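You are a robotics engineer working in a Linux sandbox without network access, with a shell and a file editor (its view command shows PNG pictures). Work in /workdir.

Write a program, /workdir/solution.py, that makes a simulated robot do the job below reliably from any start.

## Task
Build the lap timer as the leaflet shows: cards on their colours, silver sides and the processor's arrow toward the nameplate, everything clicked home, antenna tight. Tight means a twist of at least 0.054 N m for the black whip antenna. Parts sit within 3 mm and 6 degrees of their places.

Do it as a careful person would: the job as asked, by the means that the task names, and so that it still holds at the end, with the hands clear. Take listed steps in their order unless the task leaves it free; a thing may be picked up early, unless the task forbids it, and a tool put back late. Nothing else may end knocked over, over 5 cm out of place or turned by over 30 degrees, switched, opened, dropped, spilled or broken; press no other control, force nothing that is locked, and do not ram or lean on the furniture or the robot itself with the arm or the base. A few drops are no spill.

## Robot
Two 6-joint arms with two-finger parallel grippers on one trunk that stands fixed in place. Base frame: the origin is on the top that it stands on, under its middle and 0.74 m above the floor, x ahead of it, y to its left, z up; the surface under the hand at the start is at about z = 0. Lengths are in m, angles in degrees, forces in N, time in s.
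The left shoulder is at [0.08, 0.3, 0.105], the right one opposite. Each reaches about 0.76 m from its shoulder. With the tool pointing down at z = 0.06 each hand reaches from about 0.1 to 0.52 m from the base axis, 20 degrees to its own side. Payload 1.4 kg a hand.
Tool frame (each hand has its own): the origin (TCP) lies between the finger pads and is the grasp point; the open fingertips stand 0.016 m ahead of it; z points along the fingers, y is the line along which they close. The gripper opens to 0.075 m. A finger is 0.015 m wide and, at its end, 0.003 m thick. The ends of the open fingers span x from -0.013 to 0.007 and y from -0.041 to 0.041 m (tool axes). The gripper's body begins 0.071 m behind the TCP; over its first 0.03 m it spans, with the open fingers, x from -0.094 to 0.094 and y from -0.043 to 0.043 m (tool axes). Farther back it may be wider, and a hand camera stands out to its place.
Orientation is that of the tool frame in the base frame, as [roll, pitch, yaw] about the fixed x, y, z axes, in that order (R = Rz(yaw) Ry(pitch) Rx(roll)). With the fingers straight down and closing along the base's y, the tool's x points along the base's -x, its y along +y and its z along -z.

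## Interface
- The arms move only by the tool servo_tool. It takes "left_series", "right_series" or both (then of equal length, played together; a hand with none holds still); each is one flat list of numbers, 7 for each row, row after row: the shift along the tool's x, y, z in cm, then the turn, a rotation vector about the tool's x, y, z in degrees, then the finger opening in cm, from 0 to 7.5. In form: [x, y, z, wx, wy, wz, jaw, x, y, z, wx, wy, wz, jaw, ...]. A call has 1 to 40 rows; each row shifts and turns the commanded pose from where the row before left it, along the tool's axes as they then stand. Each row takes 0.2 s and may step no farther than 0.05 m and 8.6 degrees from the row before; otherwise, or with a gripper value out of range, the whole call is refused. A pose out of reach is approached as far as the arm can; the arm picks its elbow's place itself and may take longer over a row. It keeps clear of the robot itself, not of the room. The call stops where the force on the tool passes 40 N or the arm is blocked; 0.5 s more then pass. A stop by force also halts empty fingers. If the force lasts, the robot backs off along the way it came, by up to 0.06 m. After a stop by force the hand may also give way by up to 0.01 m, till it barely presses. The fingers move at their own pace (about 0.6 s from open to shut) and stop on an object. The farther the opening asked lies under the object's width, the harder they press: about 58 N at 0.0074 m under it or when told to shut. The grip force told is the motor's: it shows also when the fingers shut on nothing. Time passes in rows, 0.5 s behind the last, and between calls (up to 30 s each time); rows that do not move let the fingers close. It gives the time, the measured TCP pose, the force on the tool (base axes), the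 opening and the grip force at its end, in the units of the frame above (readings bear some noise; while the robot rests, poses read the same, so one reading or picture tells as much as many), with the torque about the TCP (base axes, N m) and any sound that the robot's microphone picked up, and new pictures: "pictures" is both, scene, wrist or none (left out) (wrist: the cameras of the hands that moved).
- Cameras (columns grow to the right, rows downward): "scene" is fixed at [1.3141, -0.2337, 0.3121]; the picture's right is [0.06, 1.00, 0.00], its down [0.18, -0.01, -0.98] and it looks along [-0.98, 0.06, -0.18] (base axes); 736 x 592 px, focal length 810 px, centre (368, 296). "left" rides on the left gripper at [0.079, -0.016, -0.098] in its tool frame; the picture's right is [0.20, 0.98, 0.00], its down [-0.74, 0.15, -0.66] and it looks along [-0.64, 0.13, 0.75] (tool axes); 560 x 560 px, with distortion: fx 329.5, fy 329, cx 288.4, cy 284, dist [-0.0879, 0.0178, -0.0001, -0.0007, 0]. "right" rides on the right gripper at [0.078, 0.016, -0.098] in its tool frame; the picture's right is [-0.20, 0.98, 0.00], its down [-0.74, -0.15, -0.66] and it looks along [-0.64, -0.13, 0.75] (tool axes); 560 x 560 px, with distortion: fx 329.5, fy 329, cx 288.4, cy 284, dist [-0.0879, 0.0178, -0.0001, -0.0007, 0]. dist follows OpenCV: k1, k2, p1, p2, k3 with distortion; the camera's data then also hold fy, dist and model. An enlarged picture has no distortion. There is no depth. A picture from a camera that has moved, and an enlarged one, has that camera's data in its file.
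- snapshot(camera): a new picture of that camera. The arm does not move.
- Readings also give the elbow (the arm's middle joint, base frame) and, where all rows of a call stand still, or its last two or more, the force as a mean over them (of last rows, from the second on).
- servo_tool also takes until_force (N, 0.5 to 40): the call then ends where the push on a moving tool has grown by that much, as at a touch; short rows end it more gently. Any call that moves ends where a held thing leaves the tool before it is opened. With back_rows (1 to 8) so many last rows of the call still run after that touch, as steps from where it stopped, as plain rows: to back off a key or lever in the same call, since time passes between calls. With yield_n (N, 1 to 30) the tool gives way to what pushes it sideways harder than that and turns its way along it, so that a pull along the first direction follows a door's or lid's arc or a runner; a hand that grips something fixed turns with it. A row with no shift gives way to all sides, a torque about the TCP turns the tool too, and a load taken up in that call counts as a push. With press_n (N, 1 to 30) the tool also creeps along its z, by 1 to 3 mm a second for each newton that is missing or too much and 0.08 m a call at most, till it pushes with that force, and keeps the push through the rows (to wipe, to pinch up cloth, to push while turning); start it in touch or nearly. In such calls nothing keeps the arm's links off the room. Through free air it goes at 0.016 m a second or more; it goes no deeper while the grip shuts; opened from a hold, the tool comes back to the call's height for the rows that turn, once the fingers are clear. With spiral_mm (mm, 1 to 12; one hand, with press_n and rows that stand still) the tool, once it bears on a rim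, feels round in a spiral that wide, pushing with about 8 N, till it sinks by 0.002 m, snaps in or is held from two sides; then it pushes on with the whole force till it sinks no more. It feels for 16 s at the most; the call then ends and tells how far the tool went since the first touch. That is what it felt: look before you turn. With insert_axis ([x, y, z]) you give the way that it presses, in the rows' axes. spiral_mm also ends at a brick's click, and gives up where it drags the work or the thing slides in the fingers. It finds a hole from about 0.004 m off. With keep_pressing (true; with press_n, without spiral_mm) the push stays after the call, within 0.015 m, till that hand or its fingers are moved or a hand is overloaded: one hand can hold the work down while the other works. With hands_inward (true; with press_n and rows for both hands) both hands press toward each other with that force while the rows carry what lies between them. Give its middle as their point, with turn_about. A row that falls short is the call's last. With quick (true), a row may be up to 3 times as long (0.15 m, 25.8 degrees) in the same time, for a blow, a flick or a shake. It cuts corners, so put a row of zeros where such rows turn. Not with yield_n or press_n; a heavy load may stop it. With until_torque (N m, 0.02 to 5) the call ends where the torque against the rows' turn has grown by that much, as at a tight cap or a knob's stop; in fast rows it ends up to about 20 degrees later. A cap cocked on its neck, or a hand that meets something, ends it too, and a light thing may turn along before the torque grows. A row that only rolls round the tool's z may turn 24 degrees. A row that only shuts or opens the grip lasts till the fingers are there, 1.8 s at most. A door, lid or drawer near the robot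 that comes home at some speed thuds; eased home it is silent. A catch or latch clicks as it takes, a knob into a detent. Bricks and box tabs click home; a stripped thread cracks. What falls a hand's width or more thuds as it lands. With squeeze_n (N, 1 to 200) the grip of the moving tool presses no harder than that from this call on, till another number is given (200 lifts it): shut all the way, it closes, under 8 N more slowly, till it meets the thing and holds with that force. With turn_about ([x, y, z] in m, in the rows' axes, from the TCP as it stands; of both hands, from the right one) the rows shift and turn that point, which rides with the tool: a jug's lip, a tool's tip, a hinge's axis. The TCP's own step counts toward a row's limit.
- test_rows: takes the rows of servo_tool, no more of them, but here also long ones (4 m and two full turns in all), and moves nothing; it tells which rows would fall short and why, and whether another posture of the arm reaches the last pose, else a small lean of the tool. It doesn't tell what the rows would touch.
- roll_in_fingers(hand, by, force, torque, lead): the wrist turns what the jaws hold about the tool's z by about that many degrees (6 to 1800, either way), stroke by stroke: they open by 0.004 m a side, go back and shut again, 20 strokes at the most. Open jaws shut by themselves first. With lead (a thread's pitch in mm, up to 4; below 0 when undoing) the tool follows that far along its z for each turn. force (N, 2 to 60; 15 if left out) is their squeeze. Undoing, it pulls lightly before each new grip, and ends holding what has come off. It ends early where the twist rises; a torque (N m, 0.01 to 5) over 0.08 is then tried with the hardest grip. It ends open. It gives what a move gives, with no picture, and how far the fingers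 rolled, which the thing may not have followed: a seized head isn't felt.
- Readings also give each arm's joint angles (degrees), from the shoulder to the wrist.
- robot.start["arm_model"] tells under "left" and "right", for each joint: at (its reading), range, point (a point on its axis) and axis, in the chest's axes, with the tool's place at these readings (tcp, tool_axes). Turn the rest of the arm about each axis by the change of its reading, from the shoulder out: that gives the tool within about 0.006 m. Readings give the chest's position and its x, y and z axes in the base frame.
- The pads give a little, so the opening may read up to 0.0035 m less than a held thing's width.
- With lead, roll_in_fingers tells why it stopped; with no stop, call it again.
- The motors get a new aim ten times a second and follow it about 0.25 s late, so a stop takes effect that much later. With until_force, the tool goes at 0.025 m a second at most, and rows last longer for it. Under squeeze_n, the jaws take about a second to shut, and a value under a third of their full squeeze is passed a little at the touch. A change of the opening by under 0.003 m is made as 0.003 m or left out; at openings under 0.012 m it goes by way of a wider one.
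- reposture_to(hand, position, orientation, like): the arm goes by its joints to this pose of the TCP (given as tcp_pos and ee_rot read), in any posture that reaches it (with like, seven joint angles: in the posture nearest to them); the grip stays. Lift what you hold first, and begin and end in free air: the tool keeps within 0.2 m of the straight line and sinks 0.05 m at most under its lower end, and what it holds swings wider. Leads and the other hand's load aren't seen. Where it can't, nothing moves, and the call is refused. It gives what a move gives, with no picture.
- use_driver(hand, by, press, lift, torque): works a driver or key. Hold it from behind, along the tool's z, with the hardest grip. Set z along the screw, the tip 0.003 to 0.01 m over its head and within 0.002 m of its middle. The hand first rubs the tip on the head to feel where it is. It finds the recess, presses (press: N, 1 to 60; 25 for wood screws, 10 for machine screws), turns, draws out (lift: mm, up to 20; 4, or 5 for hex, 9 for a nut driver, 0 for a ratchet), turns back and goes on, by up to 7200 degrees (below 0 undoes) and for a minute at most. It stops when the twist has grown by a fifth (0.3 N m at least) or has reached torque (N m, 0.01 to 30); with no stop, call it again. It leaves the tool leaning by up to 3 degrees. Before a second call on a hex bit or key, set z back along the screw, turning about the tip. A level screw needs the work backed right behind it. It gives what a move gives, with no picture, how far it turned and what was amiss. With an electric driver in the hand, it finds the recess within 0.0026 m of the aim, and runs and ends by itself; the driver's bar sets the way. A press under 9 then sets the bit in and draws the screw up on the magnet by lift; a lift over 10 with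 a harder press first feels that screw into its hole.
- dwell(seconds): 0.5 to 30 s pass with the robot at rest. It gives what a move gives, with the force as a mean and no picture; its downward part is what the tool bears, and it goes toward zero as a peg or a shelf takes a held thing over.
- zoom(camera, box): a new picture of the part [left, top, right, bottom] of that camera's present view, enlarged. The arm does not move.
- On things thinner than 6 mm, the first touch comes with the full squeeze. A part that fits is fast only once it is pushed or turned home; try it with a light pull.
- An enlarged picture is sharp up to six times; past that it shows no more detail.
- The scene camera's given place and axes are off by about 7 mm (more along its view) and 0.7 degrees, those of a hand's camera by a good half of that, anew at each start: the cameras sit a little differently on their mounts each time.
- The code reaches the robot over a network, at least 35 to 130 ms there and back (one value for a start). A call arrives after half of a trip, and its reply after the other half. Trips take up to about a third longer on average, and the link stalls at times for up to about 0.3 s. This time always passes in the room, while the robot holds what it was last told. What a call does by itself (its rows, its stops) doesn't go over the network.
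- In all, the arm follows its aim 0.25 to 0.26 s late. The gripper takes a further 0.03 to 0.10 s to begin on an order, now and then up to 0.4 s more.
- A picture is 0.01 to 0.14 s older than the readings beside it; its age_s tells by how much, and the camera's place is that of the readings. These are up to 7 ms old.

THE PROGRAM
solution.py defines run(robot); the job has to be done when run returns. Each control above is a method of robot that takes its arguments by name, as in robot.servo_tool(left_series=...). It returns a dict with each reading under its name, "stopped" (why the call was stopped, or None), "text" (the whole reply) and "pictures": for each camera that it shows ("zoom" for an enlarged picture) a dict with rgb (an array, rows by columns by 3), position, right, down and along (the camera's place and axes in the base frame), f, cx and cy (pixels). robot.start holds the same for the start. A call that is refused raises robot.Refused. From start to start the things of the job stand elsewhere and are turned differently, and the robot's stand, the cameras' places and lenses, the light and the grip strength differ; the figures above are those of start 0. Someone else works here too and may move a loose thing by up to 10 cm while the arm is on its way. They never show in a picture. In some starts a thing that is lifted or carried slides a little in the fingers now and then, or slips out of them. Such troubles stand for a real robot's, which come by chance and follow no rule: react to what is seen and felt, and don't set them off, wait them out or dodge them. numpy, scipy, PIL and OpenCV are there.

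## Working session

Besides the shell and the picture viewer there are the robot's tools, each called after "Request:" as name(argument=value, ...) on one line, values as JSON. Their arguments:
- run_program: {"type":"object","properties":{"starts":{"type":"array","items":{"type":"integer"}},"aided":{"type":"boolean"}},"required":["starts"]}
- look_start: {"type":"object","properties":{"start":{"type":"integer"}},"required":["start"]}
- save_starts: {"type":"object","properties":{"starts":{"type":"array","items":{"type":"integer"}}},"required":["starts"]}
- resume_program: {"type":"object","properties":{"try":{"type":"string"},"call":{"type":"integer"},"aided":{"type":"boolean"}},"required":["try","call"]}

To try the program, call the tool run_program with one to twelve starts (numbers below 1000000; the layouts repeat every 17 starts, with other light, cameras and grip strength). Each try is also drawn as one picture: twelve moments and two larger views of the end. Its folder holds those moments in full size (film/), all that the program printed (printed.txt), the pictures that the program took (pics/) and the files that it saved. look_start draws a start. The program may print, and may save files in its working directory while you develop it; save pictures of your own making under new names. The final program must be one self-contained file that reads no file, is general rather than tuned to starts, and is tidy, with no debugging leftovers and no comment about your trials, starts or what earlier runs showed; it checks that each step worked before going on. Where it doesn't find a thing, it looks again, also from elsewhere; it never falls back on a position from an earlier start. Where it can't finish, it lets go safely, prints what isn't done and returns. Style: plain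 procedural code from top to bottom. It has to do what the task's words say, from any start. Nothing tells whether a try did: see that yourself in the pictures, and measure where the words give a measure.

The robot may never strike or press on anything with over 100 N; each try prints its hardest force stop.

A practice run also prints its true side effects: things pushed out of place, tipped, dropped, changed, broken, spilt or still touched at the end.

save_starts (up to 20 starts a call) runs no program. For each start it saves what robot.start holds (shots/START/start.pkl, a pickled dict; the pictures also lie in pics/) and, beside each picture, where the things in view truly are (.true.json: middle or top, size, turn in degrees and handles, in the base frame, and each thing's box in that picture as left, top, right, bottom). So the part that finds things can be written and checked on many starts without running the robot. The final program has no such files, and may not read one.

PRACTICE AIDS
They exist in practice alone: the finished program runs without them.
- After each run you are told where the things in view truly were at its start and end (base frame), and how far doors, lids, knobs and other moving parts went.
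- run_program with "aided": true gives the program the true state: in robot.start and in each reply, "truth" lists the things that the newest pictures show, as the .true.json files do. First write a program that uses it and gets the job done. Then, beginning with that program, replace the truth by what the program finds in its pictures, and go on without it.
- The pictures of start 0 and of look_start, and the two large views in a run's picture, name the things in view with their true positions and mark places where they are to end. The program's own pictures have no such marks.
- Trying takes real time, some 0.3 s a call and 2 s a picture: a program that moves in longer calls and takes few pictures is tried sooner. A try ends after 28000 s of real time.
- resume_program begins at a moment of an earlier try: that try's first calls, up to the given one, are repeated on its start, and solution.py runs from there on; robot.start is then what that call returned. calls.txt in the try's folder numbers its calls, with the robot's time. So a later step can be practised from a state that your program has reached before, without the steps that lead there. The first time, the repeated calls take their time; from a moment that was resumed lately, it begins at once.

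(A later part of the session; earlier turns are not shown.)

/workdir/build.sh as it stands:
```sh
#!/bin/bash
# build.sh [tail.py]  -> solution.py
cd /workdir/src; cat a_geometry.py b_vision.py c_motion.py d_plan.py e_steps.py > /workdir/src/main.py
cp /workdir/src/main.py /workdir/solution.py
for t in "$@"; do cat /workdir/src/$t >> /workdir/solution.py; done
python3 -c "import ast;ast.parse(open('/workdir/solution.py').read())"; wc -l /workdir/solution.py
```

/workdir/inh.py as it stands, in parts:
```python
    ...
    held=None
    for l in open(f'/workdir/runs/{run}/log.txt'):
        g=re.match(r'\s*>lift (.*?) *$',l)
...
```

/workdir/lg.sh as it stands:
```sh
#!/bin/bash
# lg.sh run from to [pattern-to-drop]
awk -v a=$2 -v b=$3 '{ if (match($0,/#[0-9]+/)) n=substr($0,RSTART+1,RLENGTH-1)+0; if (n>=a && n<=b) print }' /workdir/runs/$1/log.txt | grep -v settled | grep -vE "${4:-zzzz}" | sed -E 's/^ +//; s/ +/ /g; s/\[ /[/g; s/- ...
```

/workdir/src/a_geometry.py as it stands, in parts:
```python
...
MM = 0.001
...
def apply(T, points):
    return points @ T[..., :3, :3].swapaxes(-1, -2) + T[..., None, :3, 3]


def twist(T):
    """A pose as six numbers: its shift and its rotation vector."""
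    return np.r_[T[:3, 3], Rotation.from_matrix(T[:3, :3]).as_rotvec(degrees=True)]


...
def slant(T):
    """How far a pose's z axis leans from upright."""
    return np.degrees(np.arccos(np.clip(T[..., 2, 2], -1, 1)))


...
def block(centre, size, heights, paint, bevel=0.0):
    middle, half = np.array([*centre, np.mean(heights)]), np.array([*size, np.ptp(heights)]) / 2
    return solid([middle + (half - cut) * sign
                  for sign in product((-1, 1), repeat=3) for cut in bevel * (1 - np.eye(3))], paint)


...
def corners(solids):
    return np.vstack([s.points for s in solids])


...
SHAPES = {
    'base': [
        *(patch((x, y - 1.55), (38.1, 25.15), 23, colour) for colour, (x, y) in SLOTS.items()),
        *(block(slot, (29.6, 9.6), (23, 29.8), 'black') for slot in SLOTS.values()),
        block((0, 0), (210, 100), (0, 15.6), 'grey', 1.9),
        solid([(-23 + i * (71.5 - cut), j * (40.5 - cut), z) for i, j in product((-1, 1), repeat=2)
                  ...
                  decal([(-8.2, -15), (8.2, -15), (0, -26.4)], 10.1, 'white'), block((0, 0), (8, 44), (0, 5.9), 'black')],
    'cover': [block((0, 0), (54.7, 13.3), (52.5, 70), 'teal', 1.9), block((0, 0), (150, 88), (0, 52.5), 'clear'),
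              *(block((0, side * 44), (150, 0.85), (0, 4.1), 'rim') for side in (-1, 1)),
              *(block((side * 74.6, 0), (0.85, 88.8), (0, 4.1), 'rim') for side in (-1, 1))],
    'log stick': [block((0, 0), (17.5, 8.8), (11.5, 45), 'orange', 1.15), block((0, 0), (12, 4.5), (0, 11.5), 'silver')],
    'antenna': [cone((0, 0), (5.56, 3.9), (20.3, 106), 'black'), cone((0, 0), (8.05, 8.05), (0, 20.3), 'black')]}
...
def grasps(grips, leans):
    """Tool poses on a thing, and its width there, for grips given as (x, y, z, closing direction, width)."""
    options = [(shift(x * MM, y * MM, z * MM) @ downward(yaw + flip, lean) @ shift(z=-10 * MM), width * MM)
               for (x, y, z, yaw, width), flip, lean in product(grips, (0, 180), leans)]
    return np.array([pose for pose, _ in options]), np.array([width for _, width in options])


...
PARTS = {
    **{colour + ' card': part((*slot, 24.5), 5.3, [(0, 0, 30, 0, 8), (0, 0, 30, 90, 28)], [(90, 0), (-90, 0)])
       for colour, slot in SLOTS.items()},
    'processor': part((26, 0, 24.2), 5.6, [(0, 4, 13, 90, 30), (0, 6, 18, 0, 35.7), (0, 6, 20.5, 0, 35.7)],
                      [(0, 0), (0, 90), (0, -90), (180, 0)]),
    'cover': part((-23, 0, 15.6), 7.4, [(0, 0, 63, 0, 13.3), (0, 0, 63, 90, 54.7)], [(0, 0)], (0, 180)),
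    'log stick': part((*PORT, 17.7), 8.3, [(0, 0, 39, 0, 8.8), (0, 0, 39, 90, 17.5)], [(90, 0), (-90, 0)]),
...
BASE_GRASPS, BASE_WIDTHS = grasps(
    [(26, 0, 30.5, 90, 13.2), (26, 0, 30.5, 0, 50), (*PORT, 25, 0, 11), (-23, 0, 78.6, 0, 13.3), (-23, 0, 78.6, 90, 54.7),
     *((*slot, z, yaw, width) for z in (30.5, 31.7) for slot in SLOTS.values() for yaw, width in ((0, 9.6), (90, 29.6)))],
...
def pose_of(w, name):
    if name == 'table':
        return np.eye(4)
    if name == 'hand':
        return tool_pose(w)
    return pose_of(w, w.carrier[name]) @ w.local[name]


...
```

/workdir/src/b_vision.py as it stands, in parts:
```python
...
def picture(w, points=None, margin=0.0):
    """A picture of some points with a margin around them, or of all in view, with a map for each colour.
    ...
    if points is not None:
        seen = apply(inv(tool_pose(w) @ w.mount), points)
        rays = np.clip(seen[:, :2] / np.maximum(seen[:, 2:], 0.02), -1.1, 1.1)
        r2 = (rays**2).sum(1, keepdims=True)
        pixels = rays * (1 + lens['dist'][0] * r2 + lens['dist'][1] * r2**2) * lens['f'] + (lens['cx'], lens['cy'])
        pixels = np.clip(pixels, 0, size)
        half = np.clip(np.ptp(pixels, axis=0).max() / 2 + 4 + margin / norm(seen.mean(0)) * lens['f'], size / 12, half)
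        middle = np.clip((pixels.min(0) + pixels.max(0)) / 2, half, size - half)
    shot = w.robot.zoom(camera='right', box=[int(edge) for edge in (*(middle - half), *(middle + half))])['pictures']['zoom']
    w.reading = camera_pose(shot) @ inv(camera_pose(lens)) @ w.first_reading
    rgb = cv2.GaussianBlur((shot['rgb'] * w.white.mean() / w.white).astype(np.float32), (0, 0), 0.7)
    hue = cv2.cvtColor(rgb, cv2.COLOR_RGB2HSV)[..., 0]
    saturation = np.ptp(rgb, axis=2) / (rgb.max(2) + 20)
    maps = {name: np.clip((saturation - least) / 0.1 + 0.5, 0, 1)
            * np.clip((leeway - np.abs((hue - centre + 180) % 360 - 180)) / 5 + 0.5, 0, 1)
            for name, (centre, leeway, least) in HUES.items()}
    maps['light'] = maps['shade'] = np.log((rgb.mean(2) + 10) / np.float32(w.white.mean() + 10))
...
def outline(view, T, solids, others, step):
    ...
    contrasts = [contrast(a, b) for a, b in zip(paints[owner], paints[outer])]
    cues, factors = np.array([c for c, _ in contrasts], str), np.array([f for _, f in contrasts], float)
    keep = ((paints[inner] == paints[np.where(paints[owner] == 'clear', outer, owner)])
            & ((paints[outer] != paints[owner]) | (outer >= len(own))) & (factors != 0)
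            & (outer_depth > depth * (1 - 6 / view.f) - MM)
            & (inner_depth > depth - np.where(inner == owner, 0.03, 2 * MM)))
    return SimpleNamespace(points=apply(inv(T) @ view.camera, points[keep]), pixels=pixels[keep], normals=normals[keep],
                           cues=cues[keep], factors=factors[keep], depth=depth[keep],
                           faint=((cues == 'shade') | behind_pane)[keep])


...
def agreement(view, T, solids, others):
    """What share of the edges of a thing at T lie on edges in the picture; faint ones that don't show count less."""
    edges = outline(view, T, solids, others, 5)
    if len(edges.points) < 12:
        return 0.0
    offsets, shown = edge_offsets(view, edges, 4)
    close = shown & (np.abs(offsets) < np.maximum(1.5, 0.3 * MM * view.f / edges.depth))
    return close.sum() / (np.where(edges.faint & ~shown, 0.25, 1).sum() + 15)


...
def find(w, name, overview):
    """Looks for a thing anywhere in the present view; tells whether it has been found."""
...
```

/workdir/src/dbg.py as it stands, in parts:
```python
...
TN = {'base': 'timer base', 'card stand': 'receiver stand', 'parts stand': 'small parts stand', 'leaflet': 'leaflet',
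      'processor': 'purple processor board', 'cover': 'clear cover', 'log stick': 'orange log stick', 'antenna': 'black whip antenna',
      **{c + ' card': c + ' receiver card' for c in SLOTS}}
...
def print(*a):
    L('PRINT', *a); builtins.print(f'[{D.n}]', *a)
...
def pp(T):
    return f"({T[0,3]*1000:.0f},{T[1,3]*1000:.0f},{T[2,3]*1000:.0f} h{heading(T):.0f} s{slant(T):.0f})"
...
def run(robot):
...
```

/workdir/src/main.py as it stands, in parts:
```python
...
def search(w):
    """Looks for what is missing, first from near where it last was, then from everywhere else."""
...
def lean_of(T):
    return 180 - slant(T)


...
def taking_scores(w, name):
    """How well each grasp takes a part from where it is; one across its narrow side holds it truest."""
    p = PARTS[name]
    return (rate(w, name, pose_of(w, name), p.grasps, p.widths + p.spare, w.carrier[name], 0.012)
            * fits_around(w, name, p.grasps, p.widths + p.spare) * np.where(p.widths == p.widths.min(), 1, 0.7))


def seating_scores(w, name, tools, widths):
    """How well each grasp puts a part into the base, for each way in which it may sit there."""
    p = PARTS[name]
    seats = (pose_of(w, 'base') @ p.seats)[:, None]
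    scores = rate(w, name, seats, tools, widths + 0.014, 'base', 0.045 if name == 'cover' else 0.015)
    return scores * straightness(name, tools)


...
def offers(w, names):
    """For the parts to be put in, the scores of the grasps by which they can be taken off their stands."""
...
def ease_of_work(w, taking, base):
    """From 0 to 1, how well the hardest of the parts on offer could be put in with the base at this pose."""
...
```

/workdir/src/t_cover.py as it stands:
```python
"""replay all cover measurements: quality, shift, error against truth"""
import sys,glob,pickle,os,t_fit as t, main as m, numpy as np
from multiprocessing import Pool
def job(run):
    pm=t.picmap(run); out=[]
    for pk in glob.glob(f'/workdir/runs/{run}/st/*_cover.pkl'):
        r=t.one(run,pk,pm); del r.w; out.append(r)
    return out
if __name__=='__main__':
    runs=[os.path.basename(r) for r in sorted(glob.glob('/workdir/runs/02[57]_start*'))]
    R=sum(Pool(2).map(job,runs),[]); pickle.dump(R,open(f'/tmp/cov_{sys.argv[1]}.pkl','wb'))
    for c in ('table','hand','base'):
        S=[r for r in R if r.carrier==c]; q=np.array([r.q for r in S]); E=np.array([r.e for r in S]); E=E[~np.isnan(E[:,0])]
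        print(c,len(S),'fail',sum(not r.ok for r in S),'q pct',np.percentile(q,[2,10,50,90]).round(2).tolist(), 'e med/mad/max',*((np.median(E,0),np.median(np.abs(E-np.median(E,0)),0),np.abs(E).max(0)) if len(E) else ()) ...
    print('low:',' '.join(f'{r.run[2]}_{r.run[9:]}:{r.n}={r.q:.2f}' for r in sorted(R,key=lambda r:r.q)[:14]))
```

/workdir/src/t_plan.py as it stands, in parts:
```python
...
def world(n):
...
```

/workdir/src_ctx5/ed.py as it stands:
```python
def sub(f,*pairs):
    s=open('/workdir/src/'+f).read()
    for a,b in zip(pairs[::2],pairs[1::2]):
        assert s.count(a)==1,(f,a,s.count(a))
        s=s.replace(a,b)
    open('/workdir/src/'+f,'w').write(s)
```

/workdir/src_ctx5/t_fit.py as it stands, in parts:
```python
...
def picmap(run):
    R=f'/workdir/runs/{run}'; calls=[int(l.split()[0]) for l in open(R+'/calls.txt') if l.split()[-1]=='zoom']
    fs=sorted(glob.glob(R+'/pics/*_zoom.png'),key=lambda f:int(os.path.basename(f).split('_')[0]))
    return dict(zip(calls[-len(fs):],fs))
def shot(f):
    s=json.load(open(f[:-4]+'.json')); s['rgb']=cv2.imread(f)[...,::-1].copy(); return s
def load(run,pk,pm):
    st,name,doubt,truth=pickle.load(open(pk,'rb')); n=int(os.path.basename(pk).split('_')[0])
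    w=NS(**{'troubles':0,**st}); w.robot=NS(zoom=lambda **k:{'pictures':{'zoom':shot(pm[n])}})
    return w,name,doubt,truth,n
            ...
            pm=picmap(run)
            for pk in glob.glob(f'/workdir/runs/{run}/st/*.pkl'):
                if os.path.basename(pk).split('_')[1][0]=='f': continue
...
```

```bash
cd /workdir/src; cat > /tmp/setc.py <<'EOF'
import re,sys
k=float(sys.argv[1]); L,W,H,rL,rW,rT,rH,kL,kW,kT=[round(x*k,1) for x in (146.4,86.7,50.05,150,88.75,0.64,5.3,54.4,13,68.95)]
s=open('a_geometry.py').read(); a=s.index("    'cover': [block"); b=s.index("    'log stick': [block")
s=s[:a]+f"""    'cover': [block((0, 0), ({kL:g}, {kW:g}), ({H:g}, {kT:g}), 'teal', 1.9), block((0, 0), ({L:g}, {W:g}), (0, {H:g}), 'clear'),
              *(block((0, side * {(rW-rT)/2:.1f}), ({rL:g}, {rT:g}), (0, {rH:g}), 'rim') for side in (-1, 1)),
              *(block((side * {(rL-rT)/2:.1f}, 0), ({rT:g}, {rW:g}), (0, {rH:g}), 'rim') for side in (-1, 1))],
"""+s[b:]
open('a_geometry.py','w').write(s)
EOF
for k in 1 1.015; do python3 /tmp/setc.py $k; ../build.sh dbg.py >/dev/null; OMP_NUM_THREADS=1 python3 t_cover.py k$k; done; grep -h -A1 "r \[0. 0. 0. 0. 0. 0.\] j0\|r \[0 0 0 0 0 0\] j0" ../runs/027_*/log.txt | grep -B1 "lift cover" | grep -o " g[0-9.]*" | tr '\n' ' '
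```

```text
table 196 fail 10 q pct [0.25, 0.57, 0.75, 0.84] e med/mad/max
hand 107 fail 13 q pct [0.31, 0.51, 0.65, 0.76] e med/mad/max [0.3 0.2 1.3 0.2] [0.6 0.5 0.7 0.4] [ 9.3  4.8 17.6  1.9]
base 10 fail 0 q pct [0.56, 0.58, 0.68, 0.72] e med/mad/max [0.  0.2 1.3 0.4] [0.2 0.5 0.3 0.1] [0.5 0.9 2.6 1.6]
low: 7_16:306=0.08 7_16:305=0.11 7_11:280=0.19 7_11:281=0.21 7_12:386=0.25 7_12:467=0.27 7_12:463=0.31 7_12:461=0.31 7_12:488=0.32 7_12:362=0.38 7_12:484=0.38 7_12:490=0.38 7_12:486=0.41 7_12:500=0.45
table 196 fail 6 q pct [0.23, 0.57, 0.75, 0.84] e med/mad/max
hand 107 fail 9 q pct [0.37, 0.51, 0.65, 0.75] e med/mad/max [ 0.1 -0.1  0.1  0.2] [0.5 0.4 0.5 0.4] [ 9.3  4.8 17.1  2. ]
base 10 fail 0 q pct [0.58, 0.61, 0.66, 0.72] e med/mad/max [ 0.1  0.1 -0.   0.5] [0.3 0.6 0.3 0.1] [0.6 1.3 0.9 1.8]
low: 7_16:305=0.10 7_16:306=0.11 7_11:280=0.19 7_12:386=0.20 7_11:281=0.23 7_12:467=0.29 7_12:488=0.34 7_12:486=0.36 7_12:490=0.37 7_13:388=0.50 7_13:386=0.50 7_15:323=0.50 7_12:403=0.51 7_12:484=0.51
 g13.4  g13.4  g13.6  g55.4  g55.4  g55.4  g13.5  g13.3  g55.4  g55.4  g13.2  g13.6  g13.5  g13.5  g13.5  g13.5 
```

```bash
cd /workdir/src; python3 /tmp/setc.py 1.017; sed -i 's/(0, 0, 63, 0, 13.3), (0, 0, 63, 90, 54.7)/(0, 0, 62, 0, 13.3), (0, 0, 62, 90, 55.3)/; s/(-23, 0, 78.6, 0, 13.3), (-23, 0, 78.6, 90, 54.7)/(-23, 0, 78, 0, 13.3), (-23, 0, 78, 90, 55.3)/' a_geometry.py; ../build.sh dbg.py; grep -A3 "'cover': \[block" a_geometry.py; python3 t_fit.py one 027_start13 388:cover 027_start12 403:cover 488:cover 027_start16 305:cover 027_start11 280:cover 027_start12 386:cover
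```

```text
1608 /workdir/solution.py
    'cover': [block((0, 0), (55.3, 13.2), (50.9, 70.1), 'teal', 1.9), block((0, 0), (148.9, 88.2), (0, 50.9), 'clear'),
              *(block((0, side * 44.8), (152.5, 0.7), (0, 5.4), 'rim') for side in (-1, 1)),
              *(block((side * 75.9, 0), (0.7, 90.3), (0, 5.4), 'rim') for side in (-1, 1))],
    'log stick': [block((0, 0), (17.5, 8.8), (11.5, 45), 'orange', 1.15), block((0, 0), (12, 4.5), (0, 11.5), 'silver')],
388 cover hand True [0.48, 0.48, 0.49, 0.49, 0.48, 0.3, 0.19, 0.23, 0.24] [ 0.2 -0.4 -0.8 -0.1 -0.1 -0. ] [ 0.2  0.4  0.9 -0.7]
403 cover hand True [0.51, 0.5, 0.58, 0.25, 0.13, 0.12, 0.05, 0.06, 0.1] [ 1.7  0.5 -0.5 -0.1 -0.1 -0.5] [nan nan nan nan]
488 cover hand False [0.33, 0.33, 0.37, 0.27, 0.28, 0.22, 0.17, 0.1, 0.09] [-0.  0.  0.  0. -0.  0.] [ -2.    3.6 -14.9  -1.9]
305 cover table False [0.03, 0.03, 0.05, 0.08, 0.05, 0.07, 0.0] [ 0.  0.  0.  0. -0.  0.] [ nan  nan  nan 21.7]
280 cover table False [0.07, 0.05, 0.18, 0.09, 0.16, 0.17, 0.15] [ 0. -0.  0. -0. -0. -0.] [ nan  nan  nan 20.3]
386 cover table False [0.1, 0.1, 0.14, 0.14, 0.1, 0.2, 0.13] [ 0.  0. -0.  0.  0.  0.] [nan nan nan  0.]
```

View /workdir/pics/m.png

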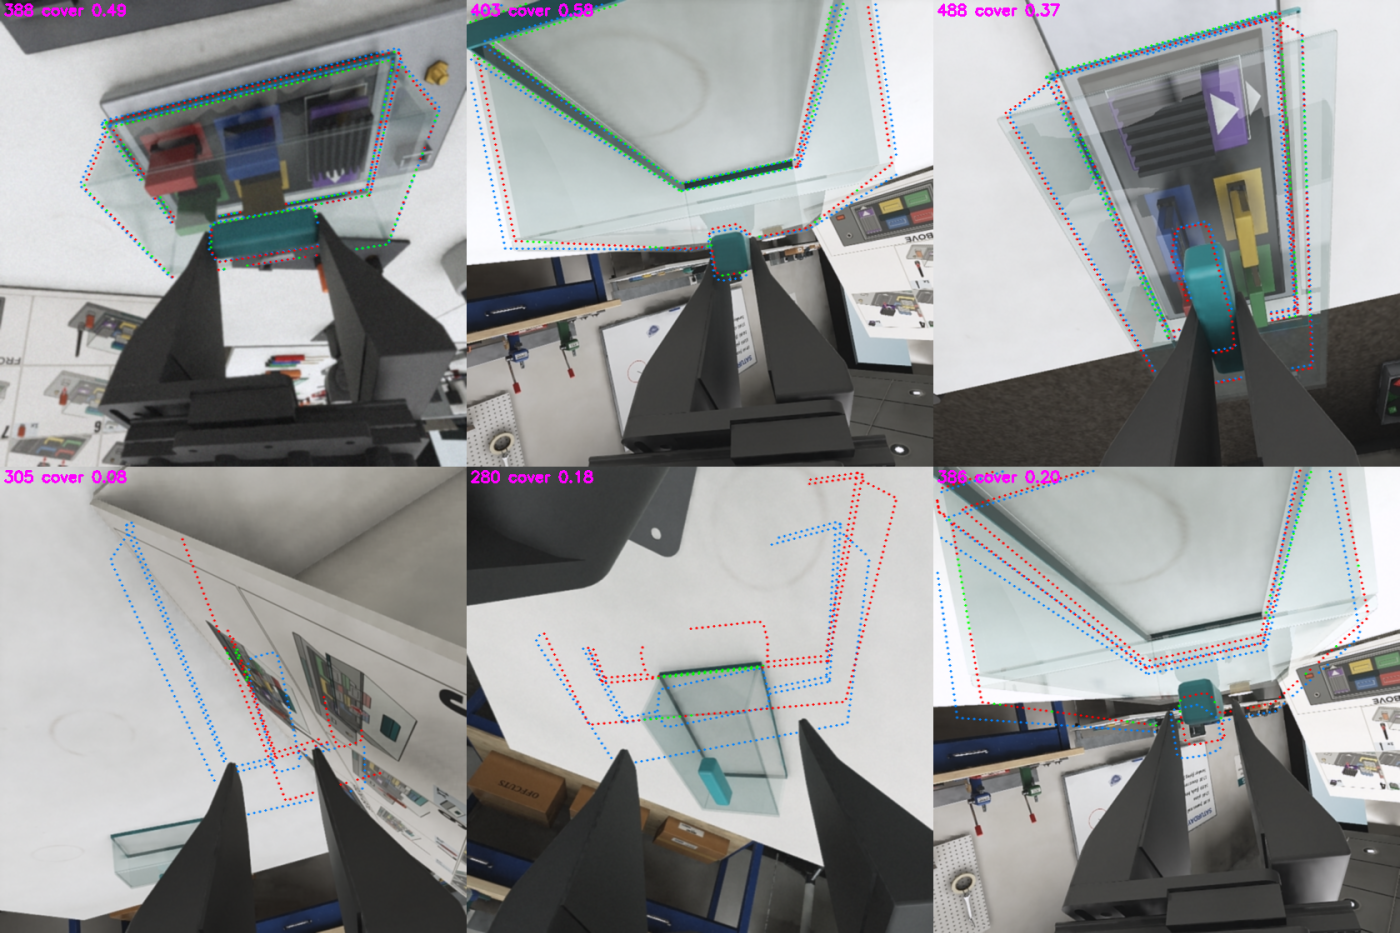

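```bash
cd /workdir/src; cat > /tmp/e4.py <<'EOF'
from ed import sub
sub('b_vision.py',
"close = shown & (np.abs(offsets) < np.maximum(1.5, 0.3 * MM * view.f / edges.depth))",
"close = shown & (np.abs(offsets) < np.maximum(np.where(edges.cues == 'tint', 2.5, 1.5), 0.3 * MM * view.f / edges.depth))",
"faint=((cues == 'shade') | behind_pane)[keep])", "faint=((cues == 'shade') | behind_pane | (cues == 'tint') & (outer >= 0))[keep])")
EOF
PYTHONPATH=. python3 /tmp/e4.py; ../build.sh dbg.py; OMP_NUM_THREADS=1 python3 t_cover.py a
cat > t_find.py <<'EOF'
"""replay finds: t_find.py name runs..."""
import sys,glob,pickle,os,re,t_fit as t, main as m, numpy as np
from multiprocessing import Pool
name=sys.argv[1]
def job(run):
    pm=t.picmap(run); out=[]; log=open(f'/workdir/runs/{run}/log.txt').read()
    for pk in glob.glob(f'/workdir/runs/{run}/st/*_f{name}.pkl'):
        w,_,_,truth,n=t.load(run,pk,pm)
        end=re.search(rf'#({n+1}|{n+2}|{n+3}|{n+4}) find {name} q(.*)',log)
        if not end or not all(k in pm for k in range(n,int(end.group(1))+1)): continue
        k=n
        while t.shot(pm[k])['f']>345: k-=1
        calls=[k]+list(range(n+1,int(end.group(1))+1))
        def zoom(**a):
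            if not calls: raise StopIteration
            return {'pictures':{'zoom':t.shot(pm[calls.pop(0)])}}
        w.robot.zoom=zoom; t.FITS.clear()
        try: ok=m.find(w,name,m.picture(w))
        except StopIteration: ok=False
        if not t.FITS: continue
        tr=pickle.load(open(max(glob.glob(f'/workdir/runs/{run}/st/*.pkl'),key=lambda f:-abs(int(os.path.basename(f).split('_')[0])-max(n,46))),'rb'))[3].get(t.TN[name])
        best=max(t.FITS,key=lambda f:f[-1]); pts=m.corners(m.SHAPES[name]); c=m.apply(best[-2],(pts.min(0)+pts.max(0))[None]/2)[0]
        out.append((run[2]+'_'+run[9:],n,ok,round(float(best[-1]),2),int(np.linalg.norm(c-tr['centre'])*1000) if tr else -1,int(m.slant(best[-2]))))
    return out
if __name__=='__main__':
    R=sum(Pool(2).map(job,[os.path.basename(r) for a in sys.argv[2:] for r in sorted(glob.glob('/workdir/runs/'+a))]),[])
    print('near:',' '.join(f'{a}:{n}={q}/{d}/{s}' for a,n,ok,q,d,s in sorted(R,key=lambda r:r[3]) if d<35))
    print('far:',' '.join(f'{a}:{n}={q}/{d}/{s}' for a,n,ok,q,d,s in sorted(R,key=lambda r:-r[3]) if d>=35))
EOF
OMP_NUM_THREADS=1 python3 t_find.py cover '02[57]_start*'
```

```text
1608 /workdir/solution.py
table 196 fail 7 q pct [0.27, 0.61, 0.81, 0.89] e med/mad/max
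hand 107 fail 2 q pct [0.47, 0.59, 0.75, 0.84] e med/mad/max [ 0.1 -0.1 -0.1  0.2] [0.6 0.4 0.5 0.5] [ 3.8  4.5 16.6  2.4]
base 10 fail 0 q pct [0.64, 0.67, 0.8, 0.84] e med/mad/max [ 0.1  0.1 -0.2  0.5] [0.3 0.6 0.3 0.1] [0.6 0.9 0.7 1.1]
low: 7_16:305=0.16 7_16:306=0.16 7_11:280=0.20 7_11:281=0.24 7_12:386=0.27 7_12:488=0.42 7_12:467=0.44 7_12:486=0.47 7_12:490=0.47 7_9:396=0.53 7_15:323=0.54 7_12:367=0.54 7_9:406=0.54 7_9:402=0.55
near: 5_6:37=0.69/9/0 7_9:24=0.74/10/0 7_13:28=0.81/6/0 7_15:26=0.81/4/0 7_9:325=0.81/10/0 5_3:8=0.82/17/3 7_12:24=0.83/8/0 7_11:287=0.86/5/0 7_8:26=0.87/19/0 7_16:313=0.89/22/0 5_1:27=0.9/12/0 5_4:25=0.9/9/0 7_11:14=0.9/2/2 5_4:360=0.91/3/0 7_10:21=0.91/8/0 7_16:401=0.91/14/0 7_7:8=0.92/31/3
far: 7_16:19=0.34/362/21 5_5:30=0.32/341/2 5_6:31=0.32/328/2 5_2:24=0.31/476/20 7_8:12=0.12/182/21
```

```bash
cd /workdir; ./lg.sh 027_start8 196 224 ">(travel|close_in|let_go|plan)|look base" | cut -c1-170; ./lg.sh 027_start15 412 432 ">(travel|close_in|let_go|plan)|look base" | cut -c1-170;  ./lg.sh 027_start9 246 254 " t[0-9]+ " | cut -c1-150
```

```text
#196 t221 4r [1.1 -0.4 20.1 0.1 -0.3 -0.3] j24 -> (256,-200,50 h-154 s173) g23.4 F[-0.3 0 0.9] Mz0.00 sl36 
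#197 look red card d1 dr0.24 q 0.88 OK [0.1 -0.4 -0.8 -0.2 0.2 -0.1] | err [0.1 -9.1 0.1] yaw -0.5 tilt 0.1/0
#198 t222 2r [-1.1 0.3 2.6 0.2 0.2 -0.4] j24 -> (257,-199,47 h-154 s172) g23.4 F[-0.6 -0.2 0.7] Mz-0.03 sl37 
#199 look red card d1 dr0.17 q 0.86 OK [0.2 0.6 -0.4 0 0.1 0.2] | err [0.1 -9.1 -0.1] yaw -0.3 tilt 0.1/0
#200 t223 1r [0 0 0 0 0 0] j0 -> (257,-199,46 h-154 s173) g6.9 F[1 -0.3 0.7] Mz-0.02 sl37 
>lift red card 
#201 t225 6r [-2 -0.2 -15.9 0 0 0 ] j0 -> (257,-199,59 h-154 s173) g6.9 F[-0.5 0.2 -0.5] Mz0.03 sl34 
#202 t226 3r [-1.8 -0.3 -14.9 0 0 0 ] j0 -> (257,-199,75 h-154 s173) g6.9 F[0.1 0.9 -1 ] Mz-0.01 sl30 
#203 look red card d2 dr0.29 q 0.85 OK [-0.9 -0.3 0.5 0.3 0.3 0.2] | inbase est [101.7 156.7 54.7] true [105.2 169.1 54 ] yaw -55.9/-55.0 tilt 0.6/1
grasp [-1.1 -0.3 38 ] lean 8 z[1.4 0 -9.9] w8 -> base (-70,19,24 h0 s0)
>put red card 
#204 t228 4r [-11 -0.8 -44.9 0.2 -13 0.2] j0 -> (260,-198,122 h-154 s160) g6.9 F[3.1 1.2 2.3] Mz-0.01 sl30 
#205 t233 24r [79 -194.5 5.9 -11.5 9.6 -55.8] j0 -> (376,-390,120 h-98 s173) g6.9 F[1.6 1.1 0.8] Mz-0.09 sl11 
#206 t234 2r [-0.2 -2.1 -1.1 -0.4 -0.3 -0.2] j0 -> (379,-391,122 h-98 s173) g6.9 F[-1.7 0.4 -1.8] Mz0.01 sl10 
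#208 look red card d2 dr0.15 q 0.73 0.73 OK [0 0 0 0 0 0] | inbase est [-66.3 23.2 101.8] true [-66.2 22.1 101 ] yaw 0.4/1.0 tilt 1.6/2
#209 t236 5r [6 -4.7 23.9 -0.7 1.4 0.4] j0 -> (383,-393,100 h-98 s174) g6.9 F[-0.2 -0.2 -0.1] Mz-0.02 sl14 
#210 look red card d2 dr0.15 q 0.73 0.72 OK [0 0 0 0 0 0] | inbase est [-68.8 19.8 79.6] true [-68.8 18.8 79 ] yaw -0.0/0.0 tilt 0.9/1
#211 t238 4r [3.2 -1.2 21.6 0 0.9 0 ] j0 -> (382,-396,78 h-98 s175) g6.9 F[-0.8 0.1 1.3] Mz-0.04 sl19 
#212 look red card d2 dr0.15 q 0.74 0.74 OK [0 0 0 0 0 0] | inbase est [-71.3 19.1 57.2] true [-70.8 18.5 57 ] yaw 0.0/0.0 tilt 0.4/0
#213 t240 2r [-1 0 4.4 0.4 0.1 0 ] j0 -> (382,-395,72 h-98 s175) g6.9 F[5.1 -1.1 0.4] Mz0.06 sl21 
#214 look red card d2 dr0.15 q 0.75 0.75 OK [0 0 0 0 0 0] | inbase est [-71.7 19.3 50.5] true [-71.8 18.4 51 ] yaw -0.0/0.0 tilt 0.2/0
#215 t241 2r [-1.8 -0.2 -1.1 0.2 -0.1 0 ] j0 -> (383,-393,72 h-98 s175) g6.9 F[0.5 -0.2 -0.2] Mz-0.01 sl21 
#216 look red card d2 dr0.15 q 0.74 0.74 OK [0 0 0 0 0 0] | inbase est [-68.9 19.1 50.6] true [-68.8 18.8 51 ] yaw 0.0/0.0 tilt 0.3/0
#217 t242 2r [1.1 -0.1 -0.3 0.2 -0.1 0 ] j0 -> (383,-393,72 h-98 s175) g6.9 F[1.3 -0.6 -1 ] Mz-0.06 sl21 
#218 look red card d2 dr0.15 q 0.75 0.75 OK [0 0 0 0 0 0] | inbase est [-68.9 19 50.7] true [-68.8 18.8 51 ] yaw 0.1/0.0 tilt 0.3/0
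#219 t244 2r [1.2 0 0.2 0.2 -0.1 0.1] j0 -> (383,-394,72 h-98 s175) g6.9 F[-4 1.6 -2.9] Mz-0.03 sl21 
#220 look red card d2 dr0.15 q 0.75 0.75 OK [0 0 0 0 0 0] | inbase est [-69.5 18.5 50.8] true [-69.7 17.6 51 ] yaw 0.2/1.0 tilt 0.3/0
#221 t245 2r [0.6 0.3 0.5 -0.3 -0.1 0.2] j0 -> (383,-396,72 h-98 s175) g6.9 F[-1.9 1.2 -0.8] Mz0.02 sl21 
#222 look red card d2 dr0.15 q 0.72 0.72 OK [0 0 0 0 0 0] | inbase est [-71.5 18.4 50.7] true [-71.7 17.4 51 ] yaw 0.1/0.0 tilt 0.4/1
#223 t246 2r [-1.6 0.4 0.6 -0.4 0.1 0.1] j0 -> (383,-395,72 h-98 s175) g6.9 F[-1 0 -0.4] Mz-0.01 sl21 
#224 look red card d2 dr0.15 q 0.74 0.74 OK [0 0 0 0 0 0] | inbase est [-71.5 18.8 51 ] true [-71.8 18.4 51 ] yaw -0.0/0.0 tilt 0.2/0
PRINT red card: cannot line the red card up
>back_off 
#412 t471 2r [0.8 0.5 4.1 0 -0.3 -0.1] j0 -> (413,-223,78 h-136 s170) g7.9 F[-0.3 -0.2 0.1] Mz-0.01 sl27 
#413 look log stick d2 dr0.15 q 0.78 OK [0 0 0 0 0 0] | inbase est [80.7 -26.4 50.8] true [80.6 -26.9 51 ] yaw 0.0/0.0 tilt 0.4/1
#414 t472 2r [-0.5 0.4 -1.6 0.1 -0.4 0 ] j0 -> (414,-223,79 h-136 s169) g7.9 F[2.2 0.4 -0.3] Mz0.01 sl27 
#415 look log stick d2 dr0.15 q 0.77 OK [-0.5 0 0.1 0 0.4 -0.1] | inbase est [81.4 -26.7 51 ] true [81.3 -26.2 51 ] yaw -0.0/0.0 tilt 0.6/0
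#416 t474 2r [0.5 0.7 -0.6 0 -0.6 0 ] j0 -> (412,-223,79 h-135 s169) g7.9 F[1.7 0.7 1 ] Mz-0.01 sl28 
#417 look log stick d2 dr0.15 q 0.77 OK [0 0 0 0 0 0] | inbase est [80 -25.8 51.2] true [79.9 -26.2 52 ] yaw 0.0/0.0 tilt 0.4/0
#418 t475 2r [-0.8 -0.2 0.3 0 -0.4 0 ] j0 -> (413,-223,79 h-135 s169) g7.9 F[2.3 0.2 0.8] Mz-0.02 sl28 
#419 look log stick d2 dr0.15 q 0.80 OK [0 0 0 0 0 0] | inbase est [81.2 -26.6 50.7] true [81.3 -26.2 51 ] yaw 0.1/0.0 tilt 0.1/1
#420 t477 2r [0 0.5 -0.3 -0.1 0 0.1] j0 -> (412,-223,79 h-135 s169) g7.9 F[1.8 0.9 0.4] Mz-0.01 sl28 
#421 look log stick d2 dr0.15 q 0.78 OK [0 0 0 0 0 0] | inbase est [80.2 -26.1 51.2] true [79.9 -26.2 52 ] yaw 0.1/0.0 tilt 0.1/1
#422 t478 2r [-0.9 0 0.4 -0.1 0.1 0.1] j0 -> (412,-223,79 h-135 s169) g7.9 F[0.2 -0.1 0.5] Mz0.02 sl28 
#423 look log stick d2 dr0.15 q 0.78 OK [0 0 0 0 0 0] | inbase est [80.2 -26.1 51.3] true [79.9 -26.2 52 ] yaw 0.1/0.0 tilt 0.1/1
#424 t480 4r [0.4 0.1 6.8 0 0.1 0.1] j0 -> (415,-222,78 h-136 s168) g7.9 F[1.4 0.8 3.5] Mz-0.01 sl29 
>press_home log stick 
#425 t482 8r [0 0 0 0 0 0] j0 {'press_n': 4} -> (414,-221,78 h-136 s168) g7.9 F[1.8 -0.5 5.3] Mz0.01 sl30 
#426 t485 8r [0 0 0 0 0 0] j0 {'press_n': 10} -> (414,-221,77 h-136 s167) g7.9 F[0.1 0.1 10 ] Mz0.01 sl31 
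#427 t487 8r [0 0 0 0 0 0] j0 {'press_n': 16} -> (413,-220,76 h-136 s167) g7.9 F[-1.4 0.1 15.1] Mz0.05 sl32 
#428 t489 8r [0 0 0 0 0 0] j0 {'press_n': 22} -> (413,-220,75 h-136 s167) g7.9 F[-0.8 -0.8 21.5] Mz0.02 sl32 
#429 t491 8r [0 0 0 0 0 0] j0 {'press_n': 27} -> (413,-220,74 h-136 s166) g7.9 F[-4.9 -1.9 26.2] Mz0.03 sl34 
#430 t494 8r [0 0 0 0 0 0] j0 {'press_n': 30} -> (412,-220,69 h-136 s166) g7.9 F[-4.2 -1.5 29.6] Mz0.07 sl34 
#431 t496 8r [0 0 0 0 0 0] j0 {'press_n': 30} -> (411,-220,68 h-136 s166) g7.9 F[-5.5 -1.1 30.3] Mz0.07 sl34 
#432 t498 8r [0 0 0 0 0 0] j0 {'press_n': 1} -> (413,-220,76 h-136 s167) g7.9 F[-7.2 -1 9.4] Mz-0.01 sl32 
PRINT log stick: the log stick has not clicked
>back_off 
#246 look processor d1 dr0.50 q 0.85 OK [-0.8 0.4 0.5 -0.3 0.1 -0.5] | err [4.7 -3.7 0 ] yaw -0.4 tilt 0.0/0
#248 look processor d1 dr0.33 q 0.89 OK [-0.4 0.6 -0.7 -0.1 0 0.1] | err [4.6 -3.6 0 ] yaw -0.3 tilt 0.0/0
#250 look processor d1 dr0.23 q 0.93 OK [-0.4 0.6 -0.2 0.1 -0.4 0.1] | err [4.4 -3.4 0 ] yaw -0.2 tilt 0.0/0
#252 look processor d1 dr0.16 q 0.42 0.61 0.93 OK [-0.1 -0.3 0.1 0.1 -9 0.1] | err [4.8 -3.5 0.5] yaw -0.1 tilt 8.5/9
#254 look processor d1 dr0.32 q 0.39 0.45 0.90 OK [1.5 -0.4 0.1 -0.2 -13.8 0.2] | err [5.1 -3.6 0.8] yaw 0.0 tilt 19.7/23
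PRINT processor: cannot centre the fingers on the processor
>back_off 
>let_go 
```

```bash
cd /workdir; ./lg.sh 027_start16 344 366 ">(travel|close_in|let_go|plan)" | cut -c1-150; cd src; python3 - <<'EOF'
import pickle,main as m,numpy as np,t_plan as t,glob
from types import SimpleNamespace as NS
st,names,truth=pickle.load(open('/workdir/runs/027_start11/s325.pkl','rb')); w=NS(**st); w.troubles=0
name='log stick'; p=m.PARTS[name]; s=m.taking_scores(w,name); q=m.seating_scores(w,name,p.grasps,p.widths)[0]
print(t.pp(m.pose_of(w,'base')),t.pp(m.pose_of(w,name)),t.pp(m.pose_of(w,'leaflet')),w.ease,m.ease_of_work(w,m.offers(w,names),m.pose_of(w,'base')))
for i in np.flatnonzero((s>0)|(q>0)):
    if m.lean_of(p.grasps[i])<50: print('%d/%.0f:%.2f,%.2f'%(p.widths[i]*1000,np.degrees(np.arcsin(p.grasps[i,2,0])),s[i],q[i]),end=' ')
w2=t.world(11); print(t.pp(m.pose_of(w2,name)),t.pp(m.pose_of(w2,'leaflet')), m.twist(w.error)*(1e3,1e3,1e3,1,1,1))
EOF
```

```text
#344 t376 3r [1.3 -3.4 4.7 -0.3 -0.1 -0.1] j0 -> (689,-90,64 h108 s126) g0.0 F[-3.6 -1.6 -0.4] Mz0.04 sl31 
#345 t383 32r [-3.2 -20.8 -58.3 -0.2 -0.2 -0.2] j0 -> (633,-109,80 h108 s126) g0.0 F[-0.4 -0.8 -1.7] Mz-0.02 sl32 
#346 look cover d20 dr0.59 q 0.91 OK [14 -19.4 -0.7 0.1 0 -1.9] | err [-6.8 17 0 ] yaw -177.7 tilt 0.0/0
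>move_part ('cover', True) @346
>pull_cover 
#347 t384 2r [-0.7 23.4 1.5 0.1 0.2 0.4] j0 -> (648,-106,108 h108 s125) g0.0 F[-4.8 -1.6 -0.8] Mz-0.02 sl32 
#348 t385 2r [0.3 -6.2 6.3 0.9 -0.1 0.3] j0 -> (648,-105,97 h108 s126) g0.0 F[3.2 0.5 -0.5] Mz-0.01 sl31 
#349 look cover d5 dr0.56 q 0.93 OK [0.1 0.1 0 -0.1 -0.1 0.1] | err [-6.8 17 0 ] yaw -177.7 tilt 0.0/0
#350 t386 4r [1.7 -7.4 35.1 -0.4 -0.1 -0.2] j0 -> (669,-98,68 h108 s126) g0.0 F[-2.8 -0.6 -0.1] Mz0.04 sl31 
#351 look cover d5 dr0.48 q 0.89 OK [0.7 0.7 0.6 0 0.1 0.1] | err [-7.2 17.7 0 ] yaw -177.6 tilt 0.0/0
#352 t388 3r [2 -3.9 5 -0.8 -0.2 -0.3] j0 -> (673,-94,68 h108 s125) g0.0 F[-1.7 -1.8 1.5] Mz0.03 sl31 
#353 t395 33r [-4.2 -26.2 -57.8 1.2 0 -0.2] j0 -> (614,-117,77 h108 s126) g0.0 F[6.7 2.9 -1.6] Mz-0.04 sl32 
#354 look cover d20 dr0.63 q 0.25 0.86 OK [21.2 -27.6 -0.1 0.1 0 -0.8] | err [-8.9 15.9 0 ] yaw -177.4 tilt 0.0/0
PRINT cover: the cover has not come nearer
>back_off 
#355 t396 1r [0 0 0 0 0 0] j14 -> (614,-117,77 h108 s127) g14.0 F[0.8 0.4 -1.2] Mz-0.01 sl32 
#356 t398 4r [-0.8 -0.6 -18 0 0 0 ] j14 -> (602,-120,91 h108 s126) g14.0 F[5.9 1.5 -1.8] Mz-0.03 sl32 
#357 t399 3r [-1 9.3 -19.1 0 0 0 ] j14 -> (592,-124,110 h108 s126) g14.0 F[4 0.8 0.5] Mz-0.06 sl32 
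>move_part ('cover', True) @357
>pull_cover 
#358 t400 3r [1.3 22.3 49 -0.6 0.1 0.3] j0 -> (641,-111,105 h107 s125) g0.0 F[6.7 2.4 1.2] Mz-0.03 sl32 
#359 t402 2r [2.9 -3.7 4.5 0.6 0.2 -0.1] j0 -> (641,-107,96 h108 s126) g0.0 F[5.4 1.2 -0.1] Mz0.03 sl32 
#360 look cover d5 dr0.84 q 0.92 OK [1.5 0.7 -0.4 -0.1 -0.1 0.2] | err [-9 16.6 0 ] yaw -177.2 tilt 0.0/0
#361 t403 4r [3.2 -6.9 34.9 -0.6 0.2 0.1] j0 -> (664,-97,70 h108 s126) g0.0 F[-2.9 -1 -0.7] Mz-0.04 sl31 
#362 look cover d5 dr0.66 q 0.88 OK [-0.9 -0.2 0.4 0.1 0.1 0 ] | err [-9 16.1 0 ] yaw -177.3 tilt 0.0/0
#363 t404 3r [-0.6 -5.8 4.2 -0.1 -0.4 -0.1] j0 -> (666,-97,67 h108 s125) g0.0 F[1.6 1.2 2.9] Mz0.00 sl31 
#364 t412 33r [-3.7 -24.8 -57.1 0.7 0.1 -0.1] j0 -> (606,-118,76 h108 s126) g0.0 F[-0.8 -0.5 -1.2] Mz0.02 sl32 
#365 look cover d20 dr0.71 q 0.65 0.85 OK [23.4 -26.4 -0.8 0.1 0 -0.7] | err [-10.3 16.3 0 ] yaw -177.0 tilt 0.0/0
PRINT cover: the cover has not come nearer
>back_off 
#366 t413 1r [0 0 0 0 0 0] j14 -> (606,-118,78 h108 s126) g14.0 F[0.8 0.7 -1 ] Mz-0.02 sl32 
(283,-188,0 h-114 s0 r250) (470,-130,7 h97 s0 r443) (540,-188,0 h-82 s0 r493) 0.55 0.9499999999999998
8/7:0.00,0.09 8/7:0.00,0.23 8/-0:0.00,0.86 8/-7:0.00,0.95 8/-15:0.00,0.86 8/-23:0.00,0.77 8/-30:0.00,0.40 17/7:0.00,0.29 17/-0:0.00,0.86 17/-7:0.00,0.95 17/-15:0.00,0.90 17/-23:0.00,0.77 17/-30:0.00,0.40 (349,126,7 h-84 s0 r515) (546,-197,0 h-83 s0 r497) [ 7.6  0.4  0.6  1.4 -0.6  0.2]
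```

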